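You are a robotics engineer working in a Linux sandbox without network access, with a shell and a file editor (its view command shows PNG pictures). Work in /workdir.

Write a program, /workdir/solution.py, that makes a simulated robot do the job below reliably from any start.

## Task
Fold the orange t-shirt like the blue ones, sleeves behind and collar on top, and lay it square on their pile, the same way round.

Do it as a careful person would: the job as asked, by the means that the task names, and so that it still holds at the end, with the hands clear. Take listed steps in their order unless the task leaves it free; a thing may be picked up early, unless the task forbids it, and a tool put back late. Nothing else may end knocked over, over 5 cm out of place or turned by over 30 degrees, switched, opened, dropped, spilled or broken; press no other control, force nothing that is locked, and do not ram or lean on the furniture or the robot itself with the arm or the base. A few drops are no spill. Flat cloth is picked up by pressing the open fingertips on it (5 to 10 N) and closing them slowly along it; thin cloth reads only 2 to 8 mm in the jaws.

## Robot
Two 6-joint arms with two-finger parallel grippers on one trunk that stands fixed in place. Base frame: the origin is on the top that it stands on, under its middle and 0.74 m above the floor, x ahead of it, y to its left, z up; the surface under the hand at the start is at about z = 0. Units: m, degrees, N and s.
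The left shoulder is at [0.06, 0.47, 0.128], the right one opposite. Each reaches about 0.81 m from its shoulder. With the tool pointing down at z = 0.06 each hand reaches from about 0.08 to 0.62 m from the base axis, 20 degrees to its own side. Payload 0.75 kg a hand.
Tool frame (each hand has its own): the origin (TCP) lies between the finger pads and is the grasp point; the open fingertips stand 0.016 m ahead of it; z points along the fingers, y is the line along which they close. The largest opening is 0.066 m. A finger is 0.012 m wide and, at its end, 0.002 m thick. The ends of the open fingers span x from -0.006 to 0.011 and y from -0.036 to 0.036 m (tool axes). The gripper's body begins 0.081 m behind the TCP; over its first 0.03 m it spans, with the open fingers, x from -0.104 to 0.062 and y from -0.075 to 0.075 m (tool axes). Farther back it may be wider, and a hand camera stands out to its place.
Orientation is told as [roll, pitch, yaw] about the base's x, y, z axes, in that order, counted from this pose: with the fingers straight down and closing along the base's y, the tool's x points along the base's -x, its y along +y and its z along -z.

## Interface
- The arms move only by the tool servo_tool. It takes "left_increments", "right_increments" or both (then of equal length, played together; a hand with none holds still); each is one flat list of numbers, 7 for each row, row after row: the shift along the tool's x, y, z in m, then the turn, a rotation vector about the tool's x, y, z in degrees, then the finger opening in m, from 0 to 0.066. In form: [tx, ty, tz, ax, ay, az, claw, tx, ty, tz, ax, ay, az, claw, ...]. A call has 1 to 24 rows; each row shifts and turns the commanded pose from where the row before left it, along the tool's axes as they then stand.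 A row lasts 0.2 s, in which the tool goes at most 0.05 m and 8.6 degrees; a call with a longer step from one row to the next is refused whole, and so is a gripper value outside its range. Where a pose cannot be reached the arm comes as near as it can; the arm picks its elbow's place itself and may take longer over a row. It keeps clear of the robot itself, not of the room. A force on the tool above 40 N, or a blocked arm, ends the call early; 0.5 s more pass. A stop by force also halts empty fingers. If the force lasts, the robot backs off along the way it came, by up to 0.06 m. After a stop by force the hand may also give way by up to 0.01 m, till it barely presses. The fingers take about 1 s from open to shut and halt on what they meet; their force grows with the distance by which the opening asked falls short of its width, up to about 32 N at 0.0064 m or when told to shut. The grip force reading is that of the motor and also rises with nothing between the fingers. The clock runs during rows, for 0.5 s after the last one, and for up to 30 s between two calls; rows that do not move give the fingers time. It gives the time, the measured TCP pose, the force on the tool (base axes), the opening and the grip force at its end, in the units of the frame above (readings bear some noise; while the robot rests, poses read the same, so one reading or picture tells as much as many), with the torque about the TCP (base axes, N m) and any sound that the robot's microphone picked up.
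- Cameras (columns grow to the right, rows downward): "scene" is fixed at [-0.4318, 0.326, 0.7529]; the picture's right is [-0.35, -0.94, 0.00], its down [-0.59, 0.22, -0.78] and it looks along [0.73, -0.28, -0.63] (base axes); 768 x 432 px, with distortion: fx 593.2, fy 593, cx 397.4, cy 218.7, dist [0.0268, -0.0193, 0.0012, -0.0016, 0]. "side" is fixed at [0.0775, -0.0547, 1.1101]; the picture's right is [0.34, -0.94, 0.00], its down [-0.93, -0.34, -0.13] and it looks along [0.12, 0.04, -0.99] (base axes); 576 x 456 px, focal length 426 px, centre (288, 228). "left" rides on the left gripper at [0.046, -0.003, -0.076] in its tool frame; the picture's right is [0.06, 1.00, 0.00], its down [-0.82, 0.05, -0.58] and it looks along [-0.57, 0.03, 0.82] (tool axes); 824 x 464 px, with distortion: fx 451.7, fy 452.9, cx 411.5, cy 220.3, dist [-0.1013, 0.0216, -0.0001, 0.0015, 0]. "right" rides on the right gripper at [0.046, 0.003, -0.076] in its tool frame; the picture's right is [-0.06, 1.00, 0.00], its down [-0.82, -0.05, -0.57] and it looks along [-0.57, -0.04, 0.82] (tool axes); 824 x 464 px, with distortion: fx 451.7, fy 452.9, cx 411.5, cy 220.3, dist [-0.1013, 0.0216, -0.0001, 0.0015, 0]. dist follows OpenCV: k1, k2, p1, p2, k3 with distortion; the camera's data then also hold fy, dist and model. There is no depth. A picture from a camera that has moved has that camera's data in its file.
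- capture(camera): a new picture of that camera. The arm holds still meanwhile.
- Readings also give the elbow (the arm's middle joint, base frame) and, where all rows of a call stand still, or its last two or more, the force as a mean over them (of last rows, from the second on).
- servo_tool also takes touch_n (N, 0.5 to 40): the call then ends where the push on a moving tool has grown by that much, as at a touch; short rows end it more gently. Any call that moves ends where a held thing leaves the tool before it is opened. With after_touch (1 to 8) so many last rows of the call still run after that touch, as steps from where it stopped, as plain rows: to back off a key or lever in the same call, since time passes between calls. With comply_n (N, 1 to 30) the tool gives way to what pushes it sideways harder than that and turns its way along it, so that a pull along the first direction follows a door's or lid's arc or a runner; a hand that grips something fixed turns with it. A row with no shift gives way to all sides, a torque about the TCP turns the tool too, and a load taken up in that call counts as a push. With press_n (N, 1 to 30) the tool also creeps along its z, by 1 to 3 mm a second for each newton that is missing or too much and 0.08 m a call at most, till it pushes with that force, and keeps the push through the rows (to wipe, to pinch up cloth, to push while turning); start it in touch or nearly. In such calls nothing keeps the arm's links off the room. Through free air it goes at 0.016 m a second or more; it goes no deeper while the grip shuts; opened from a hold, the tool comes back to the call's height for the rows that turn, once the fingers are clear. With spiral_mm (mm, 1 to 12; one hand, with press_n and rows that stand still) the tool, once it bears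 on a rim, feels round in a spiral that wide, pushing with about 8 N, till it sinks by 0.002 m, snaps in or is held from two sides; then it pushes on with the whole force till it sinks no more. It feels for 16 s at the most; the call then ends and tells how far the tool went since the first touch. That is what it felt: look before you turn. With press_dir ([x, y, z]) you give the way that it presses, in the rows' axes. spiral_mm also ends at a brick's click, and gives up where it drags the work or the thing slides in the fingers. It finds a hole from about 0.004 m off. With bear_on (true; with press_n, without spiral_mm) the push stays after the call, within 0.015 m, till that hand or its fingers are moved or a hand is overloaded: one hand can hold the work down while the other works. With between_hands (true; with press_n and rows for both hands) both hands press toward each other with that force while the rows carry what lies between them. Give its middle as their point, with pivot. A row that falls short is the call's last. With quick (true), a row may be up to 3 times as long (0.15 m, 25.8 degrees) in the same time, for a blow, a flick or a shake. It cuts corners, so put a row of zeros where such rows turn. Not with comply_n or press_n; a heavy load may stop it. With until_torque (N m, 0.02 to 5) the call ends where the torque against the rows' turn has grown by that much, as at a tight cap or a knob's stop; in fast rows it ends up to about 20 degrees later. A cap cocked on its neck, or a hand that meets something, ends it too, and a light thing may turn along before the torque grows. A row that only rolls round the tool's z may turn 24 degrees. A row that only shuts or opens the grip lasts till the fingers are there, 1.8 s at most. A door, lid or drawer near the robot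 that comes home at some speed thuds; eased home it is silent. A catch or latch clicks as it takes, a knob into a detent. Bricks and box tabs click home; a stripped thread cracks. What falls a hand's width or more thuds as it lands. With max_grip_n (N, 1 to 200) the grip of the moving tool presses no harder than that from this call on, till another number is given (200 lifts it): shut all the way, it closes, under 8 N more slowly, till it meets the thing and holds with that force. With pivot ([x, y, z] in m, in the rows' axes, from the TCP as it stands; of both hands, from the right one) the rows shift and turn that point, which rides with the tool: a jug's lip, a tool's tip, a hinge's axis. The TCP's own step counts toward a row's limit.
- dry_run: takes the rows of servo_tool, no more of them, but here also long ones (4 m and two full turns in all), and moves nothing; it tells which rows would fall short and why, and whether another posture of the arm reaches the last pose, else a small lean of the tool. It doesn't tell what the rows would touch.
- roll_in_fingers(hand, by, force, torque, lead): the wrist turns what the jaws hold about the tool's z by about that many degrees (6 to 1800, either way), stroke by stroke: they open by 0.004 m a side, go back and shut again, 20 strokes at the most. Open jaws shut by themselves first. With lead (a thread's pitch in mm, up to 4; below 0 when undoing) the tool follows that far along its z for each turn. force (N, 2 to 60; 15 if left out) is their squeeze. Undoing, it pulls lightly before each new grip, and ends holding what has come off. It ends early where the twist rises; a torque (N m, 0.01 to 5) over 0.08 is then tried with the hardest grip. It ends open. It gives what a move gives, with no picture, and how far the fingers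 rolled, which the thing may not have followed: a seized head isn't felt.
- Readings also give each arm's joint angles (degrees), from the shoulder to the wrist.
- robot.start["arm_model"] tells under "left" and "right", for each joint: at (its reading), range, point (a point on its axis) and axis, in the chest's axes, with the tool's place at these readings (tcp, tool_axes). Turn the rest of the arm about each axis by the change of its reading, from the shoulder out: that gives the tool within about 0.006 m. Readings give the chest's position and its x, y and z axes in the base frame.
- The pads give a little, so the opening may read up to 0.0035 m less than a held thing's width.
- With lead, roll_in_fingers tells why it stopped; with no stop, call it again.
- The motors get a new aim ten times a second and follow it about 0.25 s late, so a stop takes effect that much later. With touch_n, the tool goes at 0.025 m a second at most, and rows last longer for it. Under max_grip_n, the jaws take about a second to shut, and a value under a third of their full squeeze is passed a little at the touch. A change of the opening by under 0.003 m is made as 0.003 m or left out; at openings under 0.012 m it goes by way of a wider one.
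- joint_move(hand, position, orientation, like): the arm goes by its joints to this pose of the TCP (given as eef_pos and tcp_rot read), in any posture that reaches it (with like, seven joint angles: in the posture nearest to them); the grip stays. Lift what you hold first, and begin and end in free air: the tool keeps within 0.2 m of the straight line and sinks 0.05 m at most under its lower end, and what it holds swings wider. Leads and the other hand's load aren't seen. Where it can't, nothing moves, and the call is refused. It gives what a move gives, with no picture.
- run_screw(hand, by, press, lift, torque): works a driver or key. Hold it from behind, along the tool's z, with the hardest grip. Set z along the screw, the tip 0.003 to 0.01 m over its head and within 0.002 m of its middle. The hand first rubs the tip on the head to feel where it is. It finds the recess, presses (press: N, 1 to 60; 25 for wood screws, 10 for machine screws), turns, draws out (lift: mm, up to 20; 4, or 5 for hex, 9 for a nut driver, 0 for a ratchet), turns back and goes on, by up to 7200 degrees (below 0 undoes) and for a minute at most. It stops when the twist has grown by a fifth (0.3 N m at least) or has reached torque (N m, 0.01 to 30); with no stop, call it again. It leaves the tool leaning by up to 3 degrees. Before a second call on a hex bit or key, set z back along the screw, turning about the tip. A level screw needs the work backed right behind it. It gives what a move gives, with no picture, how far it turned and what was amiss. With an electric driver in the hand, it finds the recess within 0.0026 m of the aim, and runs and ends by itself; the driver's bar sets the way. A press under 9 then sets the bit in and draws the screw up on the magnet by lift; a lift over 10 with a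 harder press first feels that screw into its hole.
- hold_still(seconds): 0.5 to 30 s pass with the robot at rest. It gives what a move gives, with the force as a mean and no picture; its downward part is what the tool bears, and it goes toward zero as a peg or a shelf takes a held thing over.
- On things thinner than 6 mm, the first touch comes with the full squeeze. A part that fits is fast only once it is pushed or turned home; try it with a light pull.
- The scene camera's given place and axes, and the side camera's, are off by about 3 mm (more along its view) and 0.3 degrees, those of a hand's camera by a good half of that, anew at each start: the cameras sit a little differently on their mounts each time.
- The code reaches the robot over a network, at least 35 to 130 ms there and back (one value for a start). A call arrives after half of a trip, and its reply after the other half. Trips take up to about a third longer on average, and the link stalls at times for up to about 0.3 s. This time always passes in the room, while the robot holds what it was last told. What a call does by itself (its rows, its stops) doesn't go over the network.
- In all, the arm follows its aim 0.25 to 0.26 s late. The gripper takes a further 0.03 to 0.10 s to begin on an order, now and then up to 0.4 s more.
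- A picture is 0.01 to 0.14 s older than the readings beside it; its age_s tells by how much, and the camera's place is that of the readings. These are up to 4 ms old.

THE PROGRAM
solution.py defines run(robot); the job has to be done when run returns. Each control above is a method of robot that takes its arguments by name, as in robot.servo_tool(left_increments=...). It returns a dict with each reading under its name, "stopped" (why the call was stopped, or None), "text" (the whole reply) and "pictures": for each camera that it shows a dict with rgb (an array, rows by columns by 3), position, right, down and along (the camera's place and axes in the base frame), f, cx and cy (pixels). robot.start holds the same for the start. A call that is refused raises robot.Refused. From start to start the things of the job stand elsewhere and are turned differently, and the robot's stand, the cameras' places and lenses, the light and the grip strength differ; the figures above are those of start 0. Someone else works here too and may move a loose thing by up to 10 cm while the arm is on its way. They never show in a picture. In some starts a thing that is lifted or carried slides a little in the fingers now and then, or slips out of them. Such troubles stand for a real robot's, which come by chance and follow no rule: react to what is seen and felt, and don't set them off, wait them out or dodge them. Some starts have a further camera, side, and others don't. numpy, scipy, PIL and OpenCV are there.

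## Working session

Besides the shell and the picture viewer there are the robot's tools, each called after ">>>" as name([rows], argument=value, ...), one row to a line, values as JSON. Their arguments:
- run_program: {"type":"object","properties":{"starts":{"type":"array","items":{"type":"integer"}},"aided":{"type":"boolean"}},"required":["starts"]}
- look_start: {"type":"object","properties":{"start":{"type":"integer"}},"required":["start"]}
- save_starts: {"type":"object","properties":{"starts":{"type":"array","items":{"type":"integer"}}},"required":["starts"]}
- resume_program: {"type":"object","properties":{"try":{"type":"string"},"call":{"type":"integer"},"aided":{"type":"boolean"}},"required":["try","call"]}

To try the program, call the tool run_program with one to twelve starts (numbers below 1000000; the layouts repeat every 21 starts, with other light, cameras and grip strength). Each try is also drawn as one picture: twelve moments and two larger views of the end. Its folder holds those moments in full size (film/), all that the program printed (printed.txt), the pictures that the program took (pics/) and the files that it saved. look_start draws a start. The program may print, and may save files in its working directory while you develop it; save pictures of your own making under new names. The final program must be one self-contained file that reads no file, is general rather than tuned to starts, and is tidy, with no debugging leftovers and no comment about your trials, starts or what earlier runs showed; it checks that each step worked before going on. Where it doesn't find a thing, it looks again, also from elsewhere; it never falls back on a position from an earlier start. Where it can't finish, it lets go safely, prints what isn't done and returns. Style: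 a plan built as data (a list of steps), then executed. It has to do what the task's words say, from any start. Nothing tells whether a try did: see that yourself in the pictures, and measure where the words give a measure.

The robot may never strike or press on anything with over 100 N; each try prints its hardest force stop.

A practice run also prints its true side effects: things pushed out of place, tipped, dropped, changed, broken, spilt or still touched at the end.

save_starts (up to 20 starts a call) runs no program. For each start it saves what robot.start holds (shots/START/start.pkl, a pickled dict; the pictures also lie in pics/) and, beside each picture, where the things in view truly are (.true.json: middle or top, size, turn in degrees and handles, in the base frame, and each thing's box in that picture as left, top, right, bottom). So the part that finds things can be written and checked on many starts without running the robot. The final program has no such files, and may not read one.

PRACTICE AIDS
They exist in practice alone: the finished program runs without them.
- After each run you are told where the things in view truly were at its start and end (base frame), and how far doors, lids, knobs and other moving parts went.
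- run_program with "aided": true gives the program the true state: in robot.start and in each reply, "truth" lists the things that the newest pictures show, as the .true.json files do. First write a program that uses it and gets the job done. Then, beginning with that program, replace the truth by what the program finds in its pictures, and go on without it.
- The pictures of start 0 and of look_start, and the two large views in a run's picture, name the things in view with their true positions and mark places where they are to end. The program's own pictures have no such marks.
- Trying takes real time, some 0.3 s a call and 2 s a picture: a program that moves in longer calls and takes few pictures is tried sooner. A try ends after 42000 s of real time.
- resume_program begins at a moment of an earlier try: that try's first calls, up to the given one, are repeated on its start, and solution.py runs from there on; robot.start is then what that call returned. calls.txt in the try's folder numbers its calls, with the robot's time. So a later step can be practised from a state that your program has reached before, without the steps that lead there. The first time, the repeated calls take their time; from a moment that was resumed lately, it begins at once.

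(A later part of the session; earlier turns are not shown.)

View /workdir/view/b.png

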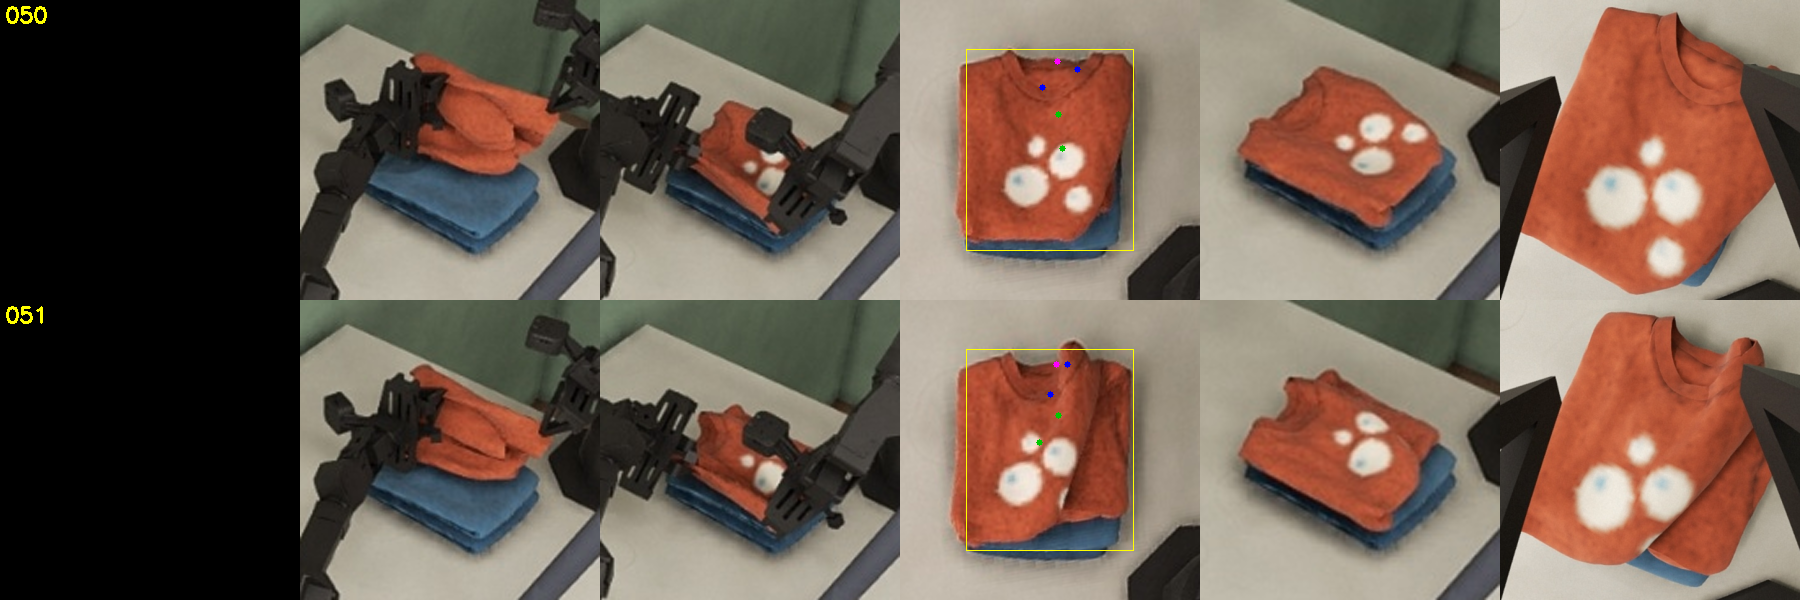

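```bash
cd /workdir; wc -l src/*; cat src/a_head.py; cat src/d_job.py
```

```text
  134 src/a_head.py
  192 src/b_see.py
  383 src/c_arms.py
  377 src/d_job.py
 1086 total
"""Fold the orange t-shirt and lay it on the pile of blue ones.

The heap is drawn out long and opened by its ends until the neck shows.  The
shirt is then spread face up by its shoulders, hung over its middle line and laid
down with the hem behind, and at last laid on the pile in a sideways zigzag that
turns both sleeves under.  A look from above comes before every step, and the
step is chosen by what it shows.

Units are metres and degrees; places on the table are complex numbers x + iy.
"""
from collections import namedtuple

import cv2
import numpy as np
from scipy import ndimage
from scipy.optimize import minimize
from scipy.spatial.distance import cdist
from scipy.spatial.transform import Rotation

HANDS = ("left", "right")
TRUNK = 0j
SHOULDER = {"left": 0.06 + 0.47j, "right": 0.06 - 0.47j}
SHOULDER_Z, UPPER_ARM, FOREARM, WRIST_TO_TIP = 0.128, 0.306, 0.3, 0.216
TCP_TO_TIP = np.array([0.0025, 0.0, 0.016])
CAMERA_TO_TIP = np.array([-0.0435, 0.0, 0.092])
CAMERA_DOWN = np.array([36, -11, 160])    # the tilt, lean and spin at which a hand's camera looks down
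TOOL_DOWN = Rotation.from_euler("y", 180, degrees=True)
WIDE_OPEN, FOUR_LAYERS, EMPTY = 0.066, 0.0037, 0.0009    # finger openings
SAG = 0.02          # how far a hand sinks for each metre that it reaches out
SPIN_LIMIT = 160
FAR_LIMIT = 0.57    # the hands' bodies stay short of this x
WORK_MIDDLE = 0.31 + 0.15j

# The shirt, as lengths towards the collar + i * lengths to the left of the neck's middle.
HALF_WIDTH = 0.147
PRINT = -0.145 + 0.005j
NECK = np.array([-0.032 - 0.098j, -0.052j, -0.010 - 0.028j, -0.013, -0.010 + 0.028j,
                 0.052j, -0.032 + 0.098j])
SLEEVE = np.array([-0.010 + 0.028j, 0.052j, -0.05 + 0.135j, -0.125 + 0.228j, -0.2 + 0.165j])
HEM = np.array([0.1 + 0.149j, 0.149j, -0.149j, 0.1 - 0.149j])    # from the hem's middle
SHOULDER_PINCH = -0.068 + 0.128j

# A folded shirt, from its middle.
PILE_LENGTH, PILE_WIDTH, PILE_TOP = 0.229, 0.189, 0.042
PILE_SIDE = np.array([0.102, 0.105 + 0.028j, 0.1145 + 0.052j, 0.092 + 0.0945j,
                      -0.108 + 0.0945j, -0.1145 + 0.088j])
PILE_OUTLINE = np.r_[PILE_SIDE, PILE_SIDE[::-1].conj()]


class Trouble(Exception):
    """A step did not go as it should."""


# ---------------------------------------------------------------- plane geometry

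def heading(degrees):
    return np.exp(1j * np.radians(degrees))


def angle(direction):
    return np.angle(direction, deg=True)


def unit(direction):
    return direction / (abs(direction) + 1e-12)


def wrap(degrees):
    return (degrees + 180) % 360 - 180


def raised(places, z):
    """Places on the table as points at the height z."""
    places = np.asarray(places)
    return np.stack([places.real, places.imag, np.broadcast_to(z, places.shape)], -1)


def below(points):
    points = np.asarray(points)
    return points[..., 0] + 1j * points[..., 1]


def spaced(line, step):
    """Points at even steps along a polyline."""
    run = np.r_[0, np.cumsum(abs(np.diff(line)))]
    return np.interp(np.arange(0, run[-1], step), run, line)


class Frame(namedtuple("Frame", "origin axis")):
    """A shirt's own coordinates: towards the collar + i * to the left."""

    def __call__(self, own):
        return self.origin + self.axis * own

    def own(self, places):
        return (places - self.origin) / self.axis


def span(own, along=None, across=None):
    """Least and greatest coordinate of the points on a line across or along the shirt."""
    if across is None:
        line = own.imag[abs(own.real - along) < 0.003]
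    else:
        line = own.real[abs(own.imag - across) < 0.003]
    return np.array([line.min(), line.max()]) if len(line) else np.zeros(2)




# ---------------------------------------------------------------- places and ways of the fold

HANG_PLACE = {"left": 0.16 + 0.31j, "right": 0.2 + 0.14j}
TRAIL_END = 0.5 - 0.06j
PILE_SEARCH = (0.2 - 0.2j, 0.35 - 0.3j, 0.35 - 0.05j)
FOLD_PLACE = Frame(0.228 + 0.088j, heading(45))    # the crease of the halved shirt
HALF_LINE = 0.062    # from the print's middle down to the crease
FOLD_LINE = 0.095    # from the shirt's middle line out to the side folds

# The hands' way over the pile: towards the collar, the left and the right hand to the left
# of the pile's middle, height over the pile, and the left and the right hand's roll.
SHORT_DRAG = np.array([[0.018, 0.04, 0.04, 0.277, 0, 0],
                       [0.018, -0.05, -0.05, 0.232, 0, 0],
                       [0.018, -0.06, -0.07, 0.177, 0, 0],
                       [0.015, -0.06, -0.07, 0.097, 0, 0],
                       [0.009, -0.02, -0.02, 0.06, -15, 0],
                       [0, 0.043, 0.043, 0.035, -35, -5],
                       [0, 0.078, 0.09, 0.02, -45, -10]])
LONG_DRAG = np.array([[0.018, 0.04, 0.04, 0.247, 0, 0],
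                      [0.018, -0.08, -0.08, 0.197, 0, 0],
                      [0.018, -0.165, -0.165, 0.137, 0, 0],
                      [0.015, -0.115, -0.115, 0.157, 0, 0],
                      [0.009, -0.04, -0.04, 0.127, 0, 0],
                      [0, 0.053, 0.053, 0.065, -35, -5],
                      [0, 0.078, 0.09, 0.02, -45, -10]])


# ---------------------------------------------------------------- looking

class Job:
    """What is known of the shirt and the pile, and what has been done so far."""

    def __init__(self, robot):
        self.arms = Arms(robot)
        self.cameras = [name for name in ("side", "scene") if name in robot.start["pictures"]]
        self.shirt = self.pile = None
        self.pile_from_above = False
        self.taken = []      # the steps begun since the shirt was last drawn out
        self.left_at = {}    # where the last finished step left what it "held", the "neck", "crease" or "package"
        self.draws = 0       # times drawn out in a row
        self.missed = []     # places where a pinch caught nothing

    def look(self):
        self.arms.park()
        fixed = {name: self.arms.picture(name) for name in self.cameras}
        self.look_at_shirt(fixed, PILE_TOP + 0.012 if "package" in self.left_at else 0.005)
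        if "package" not in self.left_at:
            self.look_at_pile(fixed)
        self.arms.park()

    def look_at_shirt(self, fixed, z):
        """Map the shirt from above; the hands' cameras fill in what the fixed one can't see."""
        maps = {name: picture.read(picture.orange, GRID, z) for name, picture in fixed.items()}
        seen, viewed = maps.get("side", np.zeros(CELLS)), np.zeros(CELLS, bool)
        for _ in range(5):
            known = filled(seen, maps["scene"])
            shirt = largest(known > 0.5)
            if shirt.sum() * CELL ** 2 < 0.008:
                shirt = abs(GRID - WORK_MIDDLE) < 0.3
            blind = GRID[largest(grown(shirt, 0.012) & unseen(seen) & ~viewed)]
            if len(blind) < 100:
                break
            place = blind[np.argmin(abs(blind - blind.mean()))]
            picture = self.arms.view(place)
            picture.align(known, z)
            seen = filled(seen, picture.read(picture.orange, GRID, z))
            viewed |= abs(GRID - place) < 0.06
        self.shirt = Shirt(filled(seen, maps["scene"]))

    def look_at_pile(self, fixed):
        self.pile_from_above = False
        for name, picture in fixed.items():
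            pile = find_pile(picture)
            if pile:
                self.pile, self.pile_from_above = pile, name == "side"
                return
        for place in PILE_SEARCH:
            self.pile = self.pile or find_pile(self.arms.view(place))
        if not self.pile:
            raise Trouble("the blue pile is not in sight")

    def survey_pile(self):
        """Measure the pile from two heights, which shows how far the hand's camera aims off."""
        heights = np.array([0.46, 0.27])
        pictures = [self.arms.view(self.pile.origin, height) for height in heights]
        self.arms.park()
        high, low = (find_pile(picture) for picture in pictures)
        if not (high and low):
            raise Trouble("the blue pile is not in sight")
        share = (heights[1] - PILE_TOP) / (heights[0] - heights[1])
        self.pile = Frame(low.origin + share * (low.origin - high.origin), unit(low.axis + high.axis))

    def pinch(self, choices):
        return self.arms.pinch(self.shirt, choices, self.pile)


# ---------------------------------------------------------------- how the shirt lies
# Each of these gives what its step needs to know, or None where the shirt doesn't lie that way.

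def tips(job):
    """Points of the outline, those farthest from where the shirt was last held first."""
    shirt = job.shirt
    score = abs(shirt.outline - job.left_at.get("held", shirt.places.mean()))
    for place in job.missed:
        score[abs(shirt.outline - place) < 0.04] -= 0.1
    found = []
    for _ in range(8):
        found.append(shirt.corner(score))
        score[abs(shirt.outline - found[-1]) < 0.04] = -1
    return found


def long_ends(job):
    """The two ends of a shirt that was drawn out long enough for them to be corners."""
    low = tips(job)[0]
    held = job.shirt.corner(abs(job.shirt.outline - low))
    return (low, held) if job.draws and abs(held - low) > 0.45 - 0.03 * job.draws else None


def open_hem(job):
    """The right corner of a hem that lies open towards the robot, and the tip of the sleeve beyond it."""
    shirt = job.shirt
    misfit, frames = shirt.match(HEM)
    frame = frames[misfit.argmin()]
    own = frame.own(shirt.outline)
    hem, sleeve = (shirt.corner((own / heading(way)).real) for way in (-135, -50))
    fits = misfit.min() < 0.0102 and abs(angle(frame.axis)) < 60 and 0.19 < abs(sleeve - hem) < 0.36
    return (shirt.inside(hem), shirt.inside(sleeve)) if fits else None


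def open_sides(job):
    """Shoulders whose sleeve lies open, each with the hem's corner below it."""
    shirt, found = job.shirt, []
    for mirror, order in ((np.asarray, 1), (np.conj, -1)):
        misfit, frames = shirt.match(mirror(SLEEVE)[::order])
        frame = frames[misfit.argmin()]
        hem = shirt.corner((mirror(frame.own(shirt.outline)) / heading(150)).real)
        shoulder = frame(mirror(SHOULDER_PINCH))
        if misfit.min() < 0.0041 and 0.24 < abs(hem - shoulder) < 0.42:
            found.append((misfit.min(), shirt.inside(hem), shoulder))
    return [side[1:] for side in sorted(found)] if found and "held" in job.left_at and not job.draws else None


def shoulders(job):
    """The own left and right shoulder of a shirt that was laid flat, whichever face is up."""
    outline = job.shirt.neck(job.left_at.get("neck", np.inf))
    if outline is None:
        return None
    steps = round(0.15 / OUTLINE_STEP)
    left, right = (job.shirt.inside(outline[i], 0.021) for i in (steps, -steps))
    chest = Frame(outline[0], -1j * unit(left - right))(PRINT)
    if np.sum(abs(job.shirt.white - chest) < 0.08) * CELL ** 2 < 0.0006:
        left, right = right, left
    return (left, right) if abs(left - right) > 0.19 and abs(line_direction(left - right) - 90) < 118 else None


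def spread_frame(job):
    """The frame, at the print, of a shirt spread face up with its collar far; and its half width."""
    shirt = job.shirt
    if shirt.print is None:
        return None
    frame, stations = Frame(shirt.print, 1), np.arange(-0.22, -0.095, 0.01)
    for _ in range(3):
        own = frame.own(shirt.places)
        sides = np.array([span(own, along=along) for along in stations])
        slope, offset = np.polyfit(stations, sides.mean(1), 1)
        frame = Frame(frame(1j * offset), frame.axis * unit(1 + 1j * slope))
    own, half_widths = frame.own(shirt.places), np.diff(sides)[:, 0] / 2
    ends = np.array([span(own, across=across) for across in (-0.06, 0.06)])
    checks = [abs(angle(frame.axis)) < 30,
              abs(half_widths - HALF_WIDTH).max() < 0.022,
              abs(frame.own(shirt.print).imag - PRINT.imag) < 0.025,
              abs(ends - [-0.26, 0.15]).max() < 0.032]
    return (frame, np.median(half_widths)) if all(checks) else None


def halved_frame(job):
    """The frame, at the crease, of a shirt with its hem folded behind; and its length."""
    shirt = job.shirt
    if shirt.print is None or "crease" not in job.left_at:
        return None
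    frame, stations = Frame(shirt.print, FOLD_PLACE.axis), np.arange(-0.09, 0.091, 0.01)
    for _ in range(3):
        own = frame.own(shirt.places)
        slope, offset = np.polyfit(stations, [span(own, across=across)[0] for across in stations], 1)
        frame = Frame(frame(offset), frame.axis * unit(1 - 1j * slope))
    own = frame.own(shirt.places)
    sides = np.median([span(own, along=along) for along in (0.02, 0.025, 0.03)], 0)
    middle = (sides.mean() - PRINT.imag) / 2
    length = np.mean([span(own, across=middle + across)[1] for across in (-0.055, 0.055)])
    checks = [abs(angle(frame.axis / FOLD_PLACE.axis)) < 25,
              abs(sides - middle - [-HALF_WIDTH, HALF_WIDTH]).max() < 0.04,
              abs(frame.own(shirt.print).real - HALF_LINE) < 0.03,
              -0.024 < length - PILE_LENGTH < 0.012]
    return (Frame(frame(1j * middle), frame.axis), length) if all(checks) else None


def lies_on_pile(job):
    """Whether the shirt lies face up on the pile with its edges on the pile's."""
    if "package" not in job.left_at or job.shirt.print is None:
        return False
    own, half = job.pile.own(job.shirt.places), np.array([[PILE_LENGTH], [PILE_WIDTH]]) * [-0.5, 0.5]
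    edges = [np.median([span(own, across=across) for across in (-0.06, -0.045, 0.045, 0.06)], 0),
             np.median([span(own, along=along) for along in (-0.08, -0.04, 0, 0.04)], 0)]
    beyond = np.maximum(abs(own.real) - half[0, 1], abs(own.imag) - half[1, 1]).max()
    return abs(edges - half).max() < 0.025 and beyond < 0.035


# ---------------------------------------------------------------- the steps
# Each is given what the look found, and returns where it has left which part of the shirt.

def pair(left, right, middle, direction, opening=0.036):
    """Pinches for both hands on a line that will be carried to a middle and a direction."""
    grips = {}
    for hand, place, side in zip(HANDS, (left, right), (0.14, -0.14)):
        swing = angle((middle + side * heading(direction) - SHOULDER[hand]) / (place - SHOULDER[hand]))
        grips[hand] = Grip(place, left - right, opening, spin=direction - line_direction(left - right) - swing)
    return grips


def trail(arms, hand):
    """Hang the shirt from one hand and lay it out long."""
    over = HANG_PLACE[hand]
    arms.move({hand: [shifted(arms.sent[hand], [0, 0, 0.16]), pose_at((over + WORK_MIDDLE) / 2, 0.36, 20),
                      pose_at(over, 0.54, 40)]}, rest=1)
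    arms.check_hold([hand])
    arms.move({hand: [pose_at(over + share * (TRAIL_END - over), z, 38)
                      for share, z in ((0.03, 0.48), (0.55, 0.27), (1, 0.03))]})
    arms.release([hand], 0.035)
    return {"held": TRAIL_END}


def lay_flat(job, hold, start, end, drop, direction=90):
    """Hang the shirt, which reaches `drop` below the hands, and lay it down from start to end."""
    way = unit(end - start)
    hold.go((hold.middle, hold.direction, 0.14), (start + 0.09 * way, direction, drop + 0.05), rest=1)
    hold.go((start, direction, drop + 0.01), (end - 0.08 * way, direction, 0.085), (end, direction, 0.02))
    job.arms.release(HANDS, 0.03)
    return {"held": end}


def draw_out(job, tips):
    own = job.pile.own(job.shirt.places)
    on_pile = job.shirt.places[(abs(own.real) < 0.07) & (abs(own.imag) < 0.05)]
    if len(on_pile) * CELL ** 2 > 0.004:
        place = on_pile[np.argmin(abs(on_pile - job.pile(0.05 + 0.04j)))]
        choices = [{hand: Grip(place, job.pile.axis, 0.04, z=PILE_TOP + 0.025)} for hand in reversed(HANDS)]
    else:
        choices = [{hand: Grip(job.shirt.inside(tip), job.shirt.inside(tip) - tip, 0.04)}
                   for hand in HANDS for tip in tips]
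    job.taken.clear()
    job.missed.append(tips[0])
    hand, = job.pinch(choices)
    job.missed.clear()
    return trail(job.arms, hand)


def open_by_ends(job, ends):
    start, end = 0.14 + 0.12j, 0.465 + 0.195j
    hold = Hold(job.arms, job.pinch([pair(*map(job.shirt.inside, ends), start, 105)]))
    hold.length = 0.32
    return lay_flat(job, hold, start, end, 0.34, 105)


def lay_by_sleeve(job, side):
    """Lay the shirt with its collar to the right, where either hand reaches either shoulder."""
    start, end = 0.14 + 0.16j, 0.48 + 0.17j
    hold = Hold(job.arms, job.pinch([pair(*side, start, 90)]))
    hold.length = max(hold.length, 0.3)
    return {**lay_flat(job, hold, start, end, 0.35), "neck": end - 0.15 - 0.17j}


def lay_across(job, sides):
    """Lay the shirt with its collar to the right, where either hand reaches either shoulder."""
    start, end = 0.14 + 0.19j, 0.48 + 0.2j
    hold = Hold(job.arms, job.pinch(pair(*side, start, 90) for side in sides))
    hold.length = max(hold.length, 0.345)
    return {**lay_flat(job, hold, start, end, 0.35), "neck": end - 0.12 - 0.225j}


def spread(job, shoulders):
    start, end = 0.115 + 0.18j, 0.485 + 0.18j
    hold = Hold(job.arms, job.pinch([pair(*shoulders, WORK_MIDDLE, 90)]))
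    hold.length = max(hold.length, 0.24) + 0.02
    return {**lay_flat(job, hold, start, end, 0.38), "neck": end + 0.05}


def fold_hem_behind(job, found):
    """Hang the shirt over its middle line and lay it down with the hem half underneath."""
    frame, half_width = found
    pile = FOLD_PLACE.own(job.pile(PILE_OUTLINE))
    place = Frame(FOLD_PLACE(np.clip(pile.real.max() + 0.04, 0, 0.04)), FOLD_PLACE.axis)
    direction = angle(place.axis) + 90
    sides = frame(-HALF_LINE + (half_width - 0.018) * np.array([1j, -1j]))
    hold = Hold(job.arms, job.pinch([pair(*sides, place.origin, direction, 0.034)]))
    hold.length += 0.02
    hold.go((hold.middle, hold.direction, 0.12), (place(0.255), direction, 0.25), rest=1)
    hold.go((place(0.25), direction, 0.208), (place(0.06), direction, 0.058, -15, -20),
            (place(0.005), direction, 0.017, -25, -40), step=0.035)
    job.arms.release(HANDS, 0.02)
    return {"crease": place.origin}


def lay_on_pile(job, found):
    """Hang the shirt from its left fold line and lay it on the pile so that both sides turn under."""
    frame, length = found
    if not job.pile_from_above:
        job.survey_pile()
    crease_end, collar_end = 0.02, max(length - 0.064, 0.158)
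    hold = Hold(job.arms, job.pinch([{
        "left": Grip(frame(collar_end + 1j * FOLD_LINE), frame.axis, 0.04, -17, FOUR_LAYERS),
        "right": Grip(frame(crease_end + 1j * FOLD_LINE), frame.axis, 0.048, 26, FOUR_LAYERS)}]),
        floor=PILE_TOP + 0.02)
    hold.length += 0.018
    over, way = zigzag(Frame(job.pile((crease_end + collar_end - length) / 2), job.pile.axis), hold.length)
    hold.go((hold.middle - 0.06j * frame.axis, hold.direction, 0.2), *over, rest=1)
    hold.trim()
    job.left_at = {"package": job.pile.origin}
    hold.go(*way, step=0.025)
    job.arms.release(HANDS)
    return job.left_at


def zigzag(target, length):
    """Waypoints to beside the pile, and on over it with as long a drag as the left arm allows."""
    across = np.arange(-0.165, 0.1, 0.005)
    furthest = across[np.argmax(abs(target(0.018 + length / 2 + 1j * across) - SHOULDER["left"]) < 0.8)]
    share = np.clip((furthest - SHORT_DRAG[:, 1].min()) / (LONG_DRAG - SHORT_DRAG)[2, 1], 0, 1)
    way = []
    for along, left, right, z, left_roll, right_roll in SHORT_DRAG + share * (LONG_DRAG - SHORT_DRAG):
        left, right = max(left, furthest), max(right, furthest - 0.035)
        middle = target(along + 0.5j * (left + right))
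        direction = angle(target.axis) + np.degrees(np.arcsin((left - right) / length))
        half = length / 2 * heading(direction)
        left_roll *= np.clip((0.74 - abs(middle + half - SHOULDER["left"])) / 0.14, 0, 1)
        right_roll += 25 * np.clip((0.145 - abs(middle - half - TRUNK)) / 0.03, 0, 1)
        way.append((middle, direction, PILE_TOP + z, left_roll, right_roll))
    beside = target(0.018 + 0.1j)
    ahead = beside + max(0, 0.21 - beside.real)
    return [(ahead, angle(target.axis), PILE_TOP + 0.32)], way


# ---------------------------------------------------------------- the plan

# After each look the last step is taken whose `find` gives something and that has tries left.
Step = namedtuple("Step", "name find act tries")
PLAN = [
    Step("draw the shirt out", tips, draw_out, 1),
    Step("open it by its ends", long_ends, open_by_ends, 2),
    Step("lay it across by a shoulder", open_sides, lay_across, 2),
    Step("lay it across by a sleeve", open_hem, lay_by_sleeve, 2),
    Step("spread it face up", shoulders, spread, 3),
    Step("fold the hem behind", spread_frame, fold_hem_behind, 3),
    Step("lay it on the pile with the sleeves behind", halved_frame, lay_on_pile, 3),
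]
MOST_STEPS = 30


def take_next_step(job):
    for step in reversed(PLAN):
        found = step.find(job) if job.taken.count(step) < step.tries else None
        if found is not None:
            print(step.name)
            job.taken.append(step)
            job.left_at = step.act(job, found)
            job.draws = job.draws + 1 if step is PLAN[0] else 0
            return


def let_go(job):
    """Put down whatever the hands still hold, and take them clear."""
    arms = job.arms
    for _ in range(4):
        try:
            carrier = [hand for hand in HANDS if arms.holds(hand) and arms.sent[hand][2] > 0.06][:1]
            others = [hand for hand in HANDS if hand not in carrier and not arms.is_parked(hand)]
            if others:
                arms.release(others, 0.035)
                arms.park(others)
            if carrier:
                job.left_at = {}
                job.left_at, job.draws = trail(arms, *carrier), 1
            arms.park()
            return
        except (Trouble, arms.robot.Refused) as trouble:
            print(f"  while letting go: {trouble}")


def run(robot):
    job = Job(robot)
    for count in range(MOST_STEPS + 1):
        try:
            job.look()
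            if lies_on_pile(job):
                print("The shirt lies folded on the pile.")
                return
            if count < MOST_STEPS:
                take_next_step(job)
        except (Trouble, robot.Refused) as trouble:
            print(f"  {trouble}")
            let_go(job)
    print("Not done: the shirt does not lie neatly folded on the pile.")
```

```bash
cd /workdir; cat src/c_arms.py
```

```text
# ---------------------------------------------------------------- arm geometry
# A pose is the fingertips' x, y and z; the hand's outward tilt, lean and spin, counted
# from straight down in the plane of its arm; and the opening.

def pose_at(place, z, tilt=0, spin=0, opening=0):
    return np.array([place.real, place.imag, z, tilt, 0, spin, opening], float)


def shifted(pose, by):
    return pose + np.r_[by, 0, 0, 0, 0]


def opened(pose, opening):
    return np.r_[pose[:6], opening]


def turning(axis, degrees):
    return Rotation.from_rotvec(np.asarray(degrees)[..., None] * axis, degrees=True)


def upright(yaw, pitch=0):
    """Tool axes with level fingertips, pitched so that the fingers point towards the yaw."""
    return turning([0, 0, 1], yaw) * turning([0, -1, 0], pitch) * TOOL_DOWN


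def bearing(hand, points):
    return angle(below(points) - SHOULDER[hand])


def tool_axes(hand, poses):
    own = Rotation.from_euler("YXZ", poses[..., 3:6] * [-1, 1, 1], degrees=True)
    return turning([0, 0, 1], bearing(hand, poses)) * own * TOOL_DOWN


def posed(hand, tips, axes, opening=0):
    own = turning([0, 0, 1], -bearing(hand, tips)) * axes * TOOL_DOWN
    angles = own.as_euler("YXZ", degrees=True) * [-1, 1, 1]
    return np.concatenate([tips, angles, np.full_like(tips[..., :1], opening)], -1)


def sag(hand, points):
    return SAG * abs(below(points) - SHOULDER[hand])[..., None] * [0, 0, 1]


def motor_aim(hand, poses):
    """The TCP's place and axes that bring the fingertips to these poses."""
    axes = tool_axes(hand, poses)
    return poses[..., :3] - axes.apply(TCP_TO_TIP) + sag(hand, poses), axes


def strain(hand, poses):
    """How far the wrist is from the shoulder, and how far it is bent."""
    tilt, lean = np.radians(poses[..., 3]), np.radians(poses[..., 4])
    out = abs(below(poses) - SHOULDER[hand]) - WRIST_TO_TIP * np.sin(tilt) * np.cos(lean)
    out = np.hypot(out, WRIST_TO_TIP * np.sin(lean))
    up = (poses[..., :3] + sag(hand, poses))[..., 2] - SHOULDER_Z + WRIST_TO_TIP * np.cos(tilt) * np.cos(lean)
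    distance = np.hypot(out, up)
    cosine = (FOREARM ** 2 + distance ** 2 - UPPER_ARM ** 2) / (2 * FOREARM * distance)
    return distance, 90 + np.degrees(np.arctan2(up, out) - np.arccos(cosine.clip(-1, 1)) - tilt)


def in_reach(hand, poses):
    """The poses, tilted outward as far as the arm needs and drawn in where it is too short."""
    more = np.arange(0, 125, 0.5)
    options = poses[:, None] + more[:, None] * [0, 0, 0, 1, 0, 0, 0]
    distance, bend = strain(hand, options)
    excess = np.maximum(500 * (distance - 0.59), bend - 120).clip(0)
    best = np.arange(len(poses)), np.argmin(excess + 1e-5 * more, 1)
    poses = options[best]
    poses[:, :3] -= raised(heading(bearing(hand, poses)) * (distance[best] - 0.598).clip(0), 0)
    return poses


def hull(hand, pose, fingers=True):
    """Points on the outside of a gripper."""
    slices = [(-0.097, -0.106, 0.06, 0.06), (-0.13, -0.106, 0.07, 0.06), (-0.21, -0.045, 0.045, 0.045)]
    if fingers:
        half = pose[6] / 2 + 0.004
        slices += [(0, -0.009, 0.009, half), (-0.025, -0.01, 0.01, half + 0.008), (-0.05, -0.015, 0.015, half + 0.018)]
    points = [(x, y, z) for z, back, front, side in slices
              for x in np.linspace(back, front, 5) for y in (-side, 0, side)]
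    return pose[:3] + tool_axes(hand, pose).apply(points)


# A pinch: the ridge is the way that the pinched fold runs; with a pitch, the fingers lean towards it.
# The fold should be `thickness` thick, and the hand must be able to spin on by `spin` afterwards.
Grip = namedtuple("Grip", "place ridge opening pitch thickness spin z", defaults=(0.036, None, EMPTY, 0, 0))


def grip_poses(hand, grip, pile):
    """The poses in which a hand can make a pinch, best first."""
    turn, pitch = (a.ravel() for a in np.meshgrid(np.arange(-180, 180, 15), np.arange(-30, 51, 6)))
    if grip.pitch is None:
        cost = (wrap(2 * turn) / 60) ** 2 + (pitch / 20) ** 2
    else:
        cost = (turn / 10) ** 2 + (pitch / 10) ** 2
        pitch = pitch + grip.pitch
    tips = np.tile(raised(grip.place, grip.z), (len(turn), 1))
    poses = posed(hand, tips, upright(angle(grip.ridge) + turn, pitch), grip.opening)
    distance, bend = strain(hand, poses + [0, 0, 0.025, 0, 0, 0, 0])
    cost += (np.maximum(abs(poses[:, 5]), abs(poses[:, 5] + grip.spin)) / 135) ** 6 + (poses[:, 5] / 200) ** 2
    fit = (distance < 0.589) & (bend < 118) & (abs(poses[:, 5]) < SPIN_LIMIT) & (pitch > -36) & (pitch < 52)
    for pose in poses[fit][np.argsort(cost[fit])]:
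        points = hull(hand, pose)
        own = pile.own(below(points[points[:, 2] < PILE_TOP + 0.005]))
        on_pile = (abs(own.real) < PILE_LENGTH / 2 + 0.004) & (abs(own.imag) < PILE_WIDTH / 2 + 0.004)
        if points[:, 0].max() < FAR_LIMIT and not on_pile.any():
            yield pose


PARK = {"left": pose_at(0.253 + 0.623j, 0.285, 20, 0, WIDE_OPEN),
        "right": pose_at(0.273 - 0.552j, 0.285, 20, 0, WIDE_OPEN)}


# ---------------------------------------------------------------- moving

class Arms:
    """The two arms: where they were sent, and what they last reported."""

    def __init__(self, robot):
        self.robot, self.reading = robot, robot.start
        self.sent, self.astray = {}, set()
        self.take_stock(HANDS)

    def measured(self, hand):
        axes = Rotation.from_euler("xyz", self.reading[f"{hand}_tcp_rot"], degrees=True) * TOOL_DOWN
        tip = self.reading[f"{hand}_eef_pos"] + axes.apply(TCP_TO_TIP)
        return posed(hand, tip, axes, min(self.reading[f"{hand}_opening"], WIDE_OPEN))

    def take_stock(self, hands):
        """After a stop the arms go on from where they are."""
        for hand in hands:
            pose = self.measured(hand)
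            self.sent[hand] = opened(shifted(pose, -sag(hand, pose)), self.sent.get(hand, pose)[6])
            self.astray.add(hand)

    def holds(self, hand):
        return self.sent[hand][6] == 0 and self.reading[f"{hand}_opening"] > EMPTY

    def is_parked(self, hand):
        return np.allclose(self.sent[hand], PARK[hand], atol=1e-3)

    def picture(self, camera):
        return Picture(self.robot.capture(camera=camera)["pictures"][camera])

    def track(self, ways, step, turn):
        """Poses for the hands together through their waypoints, at most a step and a turn apart."""
        count = max(len(way) for way in ways.values())
        at = np.linspace(0, count, max(120, 12 * count) + 1)
        dense, effort = {}, np.full(len(at) - 1, 1e-6)
        for hand, way in ways.items():
            corners = np.array([self.sent[hand], *way])
            poses = np.stack([np.interp(at, range(len(corners)), part) for part in corners.T], 1)
            poses[1:] = in_reach(hand, poses[1:])
            axes = tool_axes(hand, poses)
            effort = np.max([effort, np.linalg.norm(np.diff(poses[:, :3], axis=0), axis=1) / step,
                             np.degrees((axes[:-1].inv() * axes[1:]).magnitude()) / turn], 0)
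            dense[hand] = poses
        effort = np.r_[0, np.cumsum(effort)]
        shares = np.ones(int(np.ceil(effort[-1])))
        if len(shares) > 2:
            shares = np.r_[0.5, shares[1:], 0.5]
        at = effort[-1] * np.cumsum(shares) / shares.sum()
        return {hand: np.stack([np.interp(at, effort, part) for part in poses.T], 1)
                for hand, poses in dense.items()}

    def rows(self, tracks, longest):
        """The tracks as servo rows, split where a row would be too long."""
        steps = {}
        for hand, poses in tracks.items():
            places, axes = motor_aim(hand, np.array([self.sent[hand], *poses]))
            back = axes[:-1].inv()
            steps[hand] = np.c_[back.apply(np.diff(places, axis=0)), (back * axes[1:]).as_rotvec(degrees=True),
                                np.array(poses)[:, 6].clip(0, WIDE_OPEN)]
        sizes = [np.linalg.norm(step[:, i:i + 3], axis=1) / limit
                 for step in steps.values() for i, limit in ((0, 0.0499), (3, 8.59))]
        parts = np.ceil(np.max(sizes, 0) / longest).clip(1).astype(int)
        return {f"{hand}_increments": np.array([
            np.r_[turning(row[3:6], -k / n).apply(row[:3] / n), row[3:6] / n, row[6]]
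            for row, n in zip(step, parts) for k in range(n)]) for hand, step in steps.items()}

    def play(self, tracks, quick=False):
        rows = self.rows(tracks, 3 if quick else 1)
        self.sent.update({hand: poses[-1] for hand, poses in tracks.items()})
        fell_short = False
        for first in range(0, len(next(iter(rows.values()))), 24):
            call = {name: part[first:first + 24].ravel().tolist() for name, part in rows.items()}
            self.reading = self.robot.servo_tool(**call, quick=quick)
            if self.reading["stopped"]:
                self.take_stock(tracks)
                raise Trouble(self.reading["stopped"])
            fell_short |= "out of reach" in self.reading["text"]
        if fell_short:
            self.astray.update(tracks)
            if any(np.linalg.norm((self.measured(hand) - self.sent[hand])[:3]) > 0.03 for hand in tracks):
                self.take_stock(tracks)
                raise Trouble("a place was out of reach")

    def move(self, ways, step=0.046, rest=0, quick=False):
        tracks = self.track(ways, 0.09, 18) if quick else self.track(ways, step, 8.2)
        self.play({hand: [*poses] + [poses[-1]] * rest for hand, poses in tracks.items()}, quick)

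    def nudge(self, shifts):
        self.play({hand: [shifted(self.sent[hand], by)] for hand, by in shifts.items()})

    def set_fingers(self, hands, opening):
        self.play({hand: [opened(self.sent[hand], opening)] for hand in hands})

    def can_move(self, ways):
        rows = self.rows(self.track(ways, 0.08, 20), 10)
        call = {name: part[:24].ravel().tolist() for name, part in rows.items()}
        return "every row is in reach" in self.robot.dry_run(**call)["text"]

    def park(self, hands=HANDS):
        """Take empty hands out of the way and out of the cameras' view."""
        ways = {}
        for hand in hands:
            if not self.is_parked(hand):
                ways[hand] = [shifted((self.sent[hand] + PARK[hand]) / 2, [0.02, 0, 0.03]), PARK[hand]]
        if ways:
            self.move(ways, quick=True)
        for hand in sorted(self.astray & set(hands)):
            place, axes = motor_aim(hand, PARK[hand])
            self.reading = self.robot.joint_move(
                hand=hand, position=place.tolist(), like=[0, 0, 0, 90, 0, 90, 0],
                orientation=(axes * TOOL_DOWN).as_euler("xyz", degrees=True).tolist())
            if self.reading["stopped"]:
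                self.take_stock([hand])
                raise Trouble(self.reading["stopped"])
            self.astray.remove(hand)

    def view(self, place, height=0.52):
        """A picture from above a place, by the camera of the nearer hand."""
        hand, other = sorted(HANDS, key=lambda hand: abs(place - SHOULDER[hand]))
        out = place - SHOULDER[hand]
        reach = np.clip(abs(out), 0.3, 0.45)
        tilt = np.degrees(np.arctan2(abs(out) - reach, height))
        pose = np.r_[raised(SHOULDER[hand] + reach * unit(out), height), CAMERA_DOWN + [tilt, 0, 0], WIDE_OPEN]
        self.park([other])
        self.move({hand: [shifted(pose, tool_axes(hand, pose).apply(CAMERA_TO_TIP))]}, rest=2, quick=True)
        return self.picture(hand)

    def approach(self, grips, pile):
        """Ways to just above the pinches that keep clear of the robot and of each other, or None."""
        ways, taken = {}, np.array([[9.0, 9, 9]])
        for hand, grip in grips.items():
            refused = []
            for pose in grip_poses(hand, grip, pile):
                points = hull(hand, pose)
                crowded = grip.pitch is None and cdist(points, taken).min() < 0.03
                if crowded or any(abs(pose - other).max() < 20 for other in refused):
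                    continue
                ways[hand] = [shifted(pose, [0, 0, z]) for z in (0.13, 0.03, 0)]
                if self.can_move(ways):
                    taken = points
                    break
                refused.append(ways.pop(hand)[-1])
                if len(refused) > 7:
                    break
            if hand not in ways:
                return None
        return ways

    def pinch(self, shirt, choices, pile):
        """Pinch the cloth in the first of the chosen ways that the arms can take, and lift it a little."""
        for grips in choices:
            ways = self.approach(grips, pile)
            if ways:
                break
        else:
            raise Trouble("the place to pinch is out of reach")
        self.move({hand: way[:1] for hand, way in ways.items()}, quick=True)
        self.move({hand: way[1:2] for hand, way in ways.items()}, step=0.04, rest=1)
        self.aim(shirt, grips)
        self.gather(grips)
        self.check_hold(grips)
        return grips

    def gather(self, grips):
        """Close the fingers along the cloth and lift it; where too little comes up, once more and wider."""
        for wider in (0, 0.008):
            self.press(grips)
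            if wider:
                self.play({hand: [opened(self.sent[hand], grip.opening + wider)] for hand, grip in grips.items()})
            self.set_fingers(grips, 0)
            self.nudge({hand: [0, 0, self.measured(hand)[2] + 0.015 - self.sent[hand][2]] for hand in grips})
            grips = {hand: grip for hand, grip in grips.items() if self.reading[f"{hand}_opening"] < grip.thickness}
            if not grips:
                return

    def aim(self, shirt, grips):
        """Bring the fingertips over their places on the cloth, as the hands' own cameras see it."""
        aims = {}
        for hand, grip in grips.items():
            shift, agreement = self.picture(hand).shift_of(shirt.seen, grip.place, grip.z + 0.005)
            if agreement < 0.55:
                raise Trouble("the shirt no longer lies as it was seen")
            aims[hand] = grip.place + shift
        for _ in range(3):
            errors = {hand: aim - below(self.measured(hand)) for hand, aim in aims.items()}
            if max(map(abs, errors.values())) < 0.003:
                break
            self.nudge({hand: raised(error, -0.004) for hand, error in errors.items()})

    def press(self, grips, force=10):
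        """Lower the open fingertips until they press on the cloth."""
        self.move({hand: [shifted(self.sent[hand], [0, 0, grip.z - 0.002 - self.measured(hand)[2]])]
                   for hand, grip in grips.items()}, step=0.015)
        for _ in range(6):
            shifts = {}
            for hand in grips:
                missing = force - self.reading[f"{hand}_wrist_force"][2]
                give = abs(below(self.sent[hand]) - SHOULDER[hand]) ** 2 / 280
                if missing > 2.5:
                    shifts[hand] = [0, 0, -np.clip(missing * give + 0.001, 0.003, 0.012)]
            if not shifts:
                break
            self.nudge(shifts)

    def check_hold(self, hands):
        for hand in hands:
            if not self.holds(hand):
                raise Trouble(f"the {hand} hand holds no cloth")

    def release(self, hands, opening=0.025):
        """Open the fingers a little and draw them out of the cloth."""
        self.set_fingers(hands, opening)
        ways = {}
        for hand in hands:
            back = tool_axes(hand, self.sent[hand]).apply([0, 0, -0.04])
            ways[hand] = [shifted(self.sent[hand], back + [0, 0, 0.06])]
        self.move(ways, step=0.035)


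def line_direction(line):
    """The direction of a line from the right hand to the left one; 90 when they are side by side."""
    return wrap(angle(line) - 90) + 90


class Hold:
    """Both hands on one line of the cloth, which runs from the right hand to the left one.

    A waypoint is the line's middle, its direction and its height, and may end with how far
    the left and the right hand roll about the line.  A new length is reached at the next waypoint.
    The hands' bodies stay above the floor.
    """

    def __init__(self, arms, grips, floor=0.015):
        self.arms, self.floor = arms, floor
        left, right = (arms.measured(hand) for hand in HANDS)
        self.middle, line = below(left + right) / 2, below(left - right)
        self.direction, self.length = line_direction(line), abs(line)
        self.state = np.array([self.length, self.middle, self.direction, (left[2] + right[2]) / 2, 0, 0])
        self.axes, self.trims = {}, {hand: np.zeros(3) for hand in HANDS}
        for hand, grip in grips.items():
            closing = below(tool_axes(hand, arms.sent[hand]).apply([0, 1, 0]))
            self.axes[hand] = upright(angle(closing) - 90 - self.direction, grip.pitch or 0)

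    def go(self, *waypoints, step=0.046, rest=0):
        corners = np.array([self.state] + [(self.length, *waypoint, 0, 0)[:6] for waypoint in waypoints])
        at = np.arange(1, 4 * len(waypoints) + 1) / 4
        parts = np.array([np.interp(at, range(len(corners)), part) for part in corners.T])
        middle, (length, _, direction, z, *rolls) = parts[1], parts.real
        ways = {}
        for hand, side, roll in zip(HANDS, (0.5, -0.5), rolls):
            tips = raised(middle + side * length * heading(direction), z) + self.trims[hand]
            axes = turning([0, 0, 1], direction) * turning([1, 0, 0], roll) * self.axes[hand]
            poses = in_reach(hand, posed(hand, tips, axes))
            wanted, tilted = (below(tool.inv().apply(raised(heading(direction), 0)))
                              for tool in (axes, tool_axes(hand, poses)))
            spins = np.r_[self.arms.sent[hand][5], poses[:, 5] + angle(wanted / tilted)]
            poses[:, 5] = np.unwrap(spins, period=360)[1:].clip(-SPIN_LIMIT, SPIN_LIMIT)
            poses[:, 2] += [max(0, self.floor - hull(hand, pose, fingers=False)[:, 2].min()) for pose in poses]
            ways[hand] = poses
        self.state = corners[-1]
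        self.arms.move(ways, step, rest)
        self.arms.check_hold(HANDS)

    def trim(self):
        """From here on, make up for how far the hands have come to rest off their places."""
        self.trims = {hand: (self.arms.sent[hand] - self.arms.measured(hand))[:3] for hand in HANDS}
```

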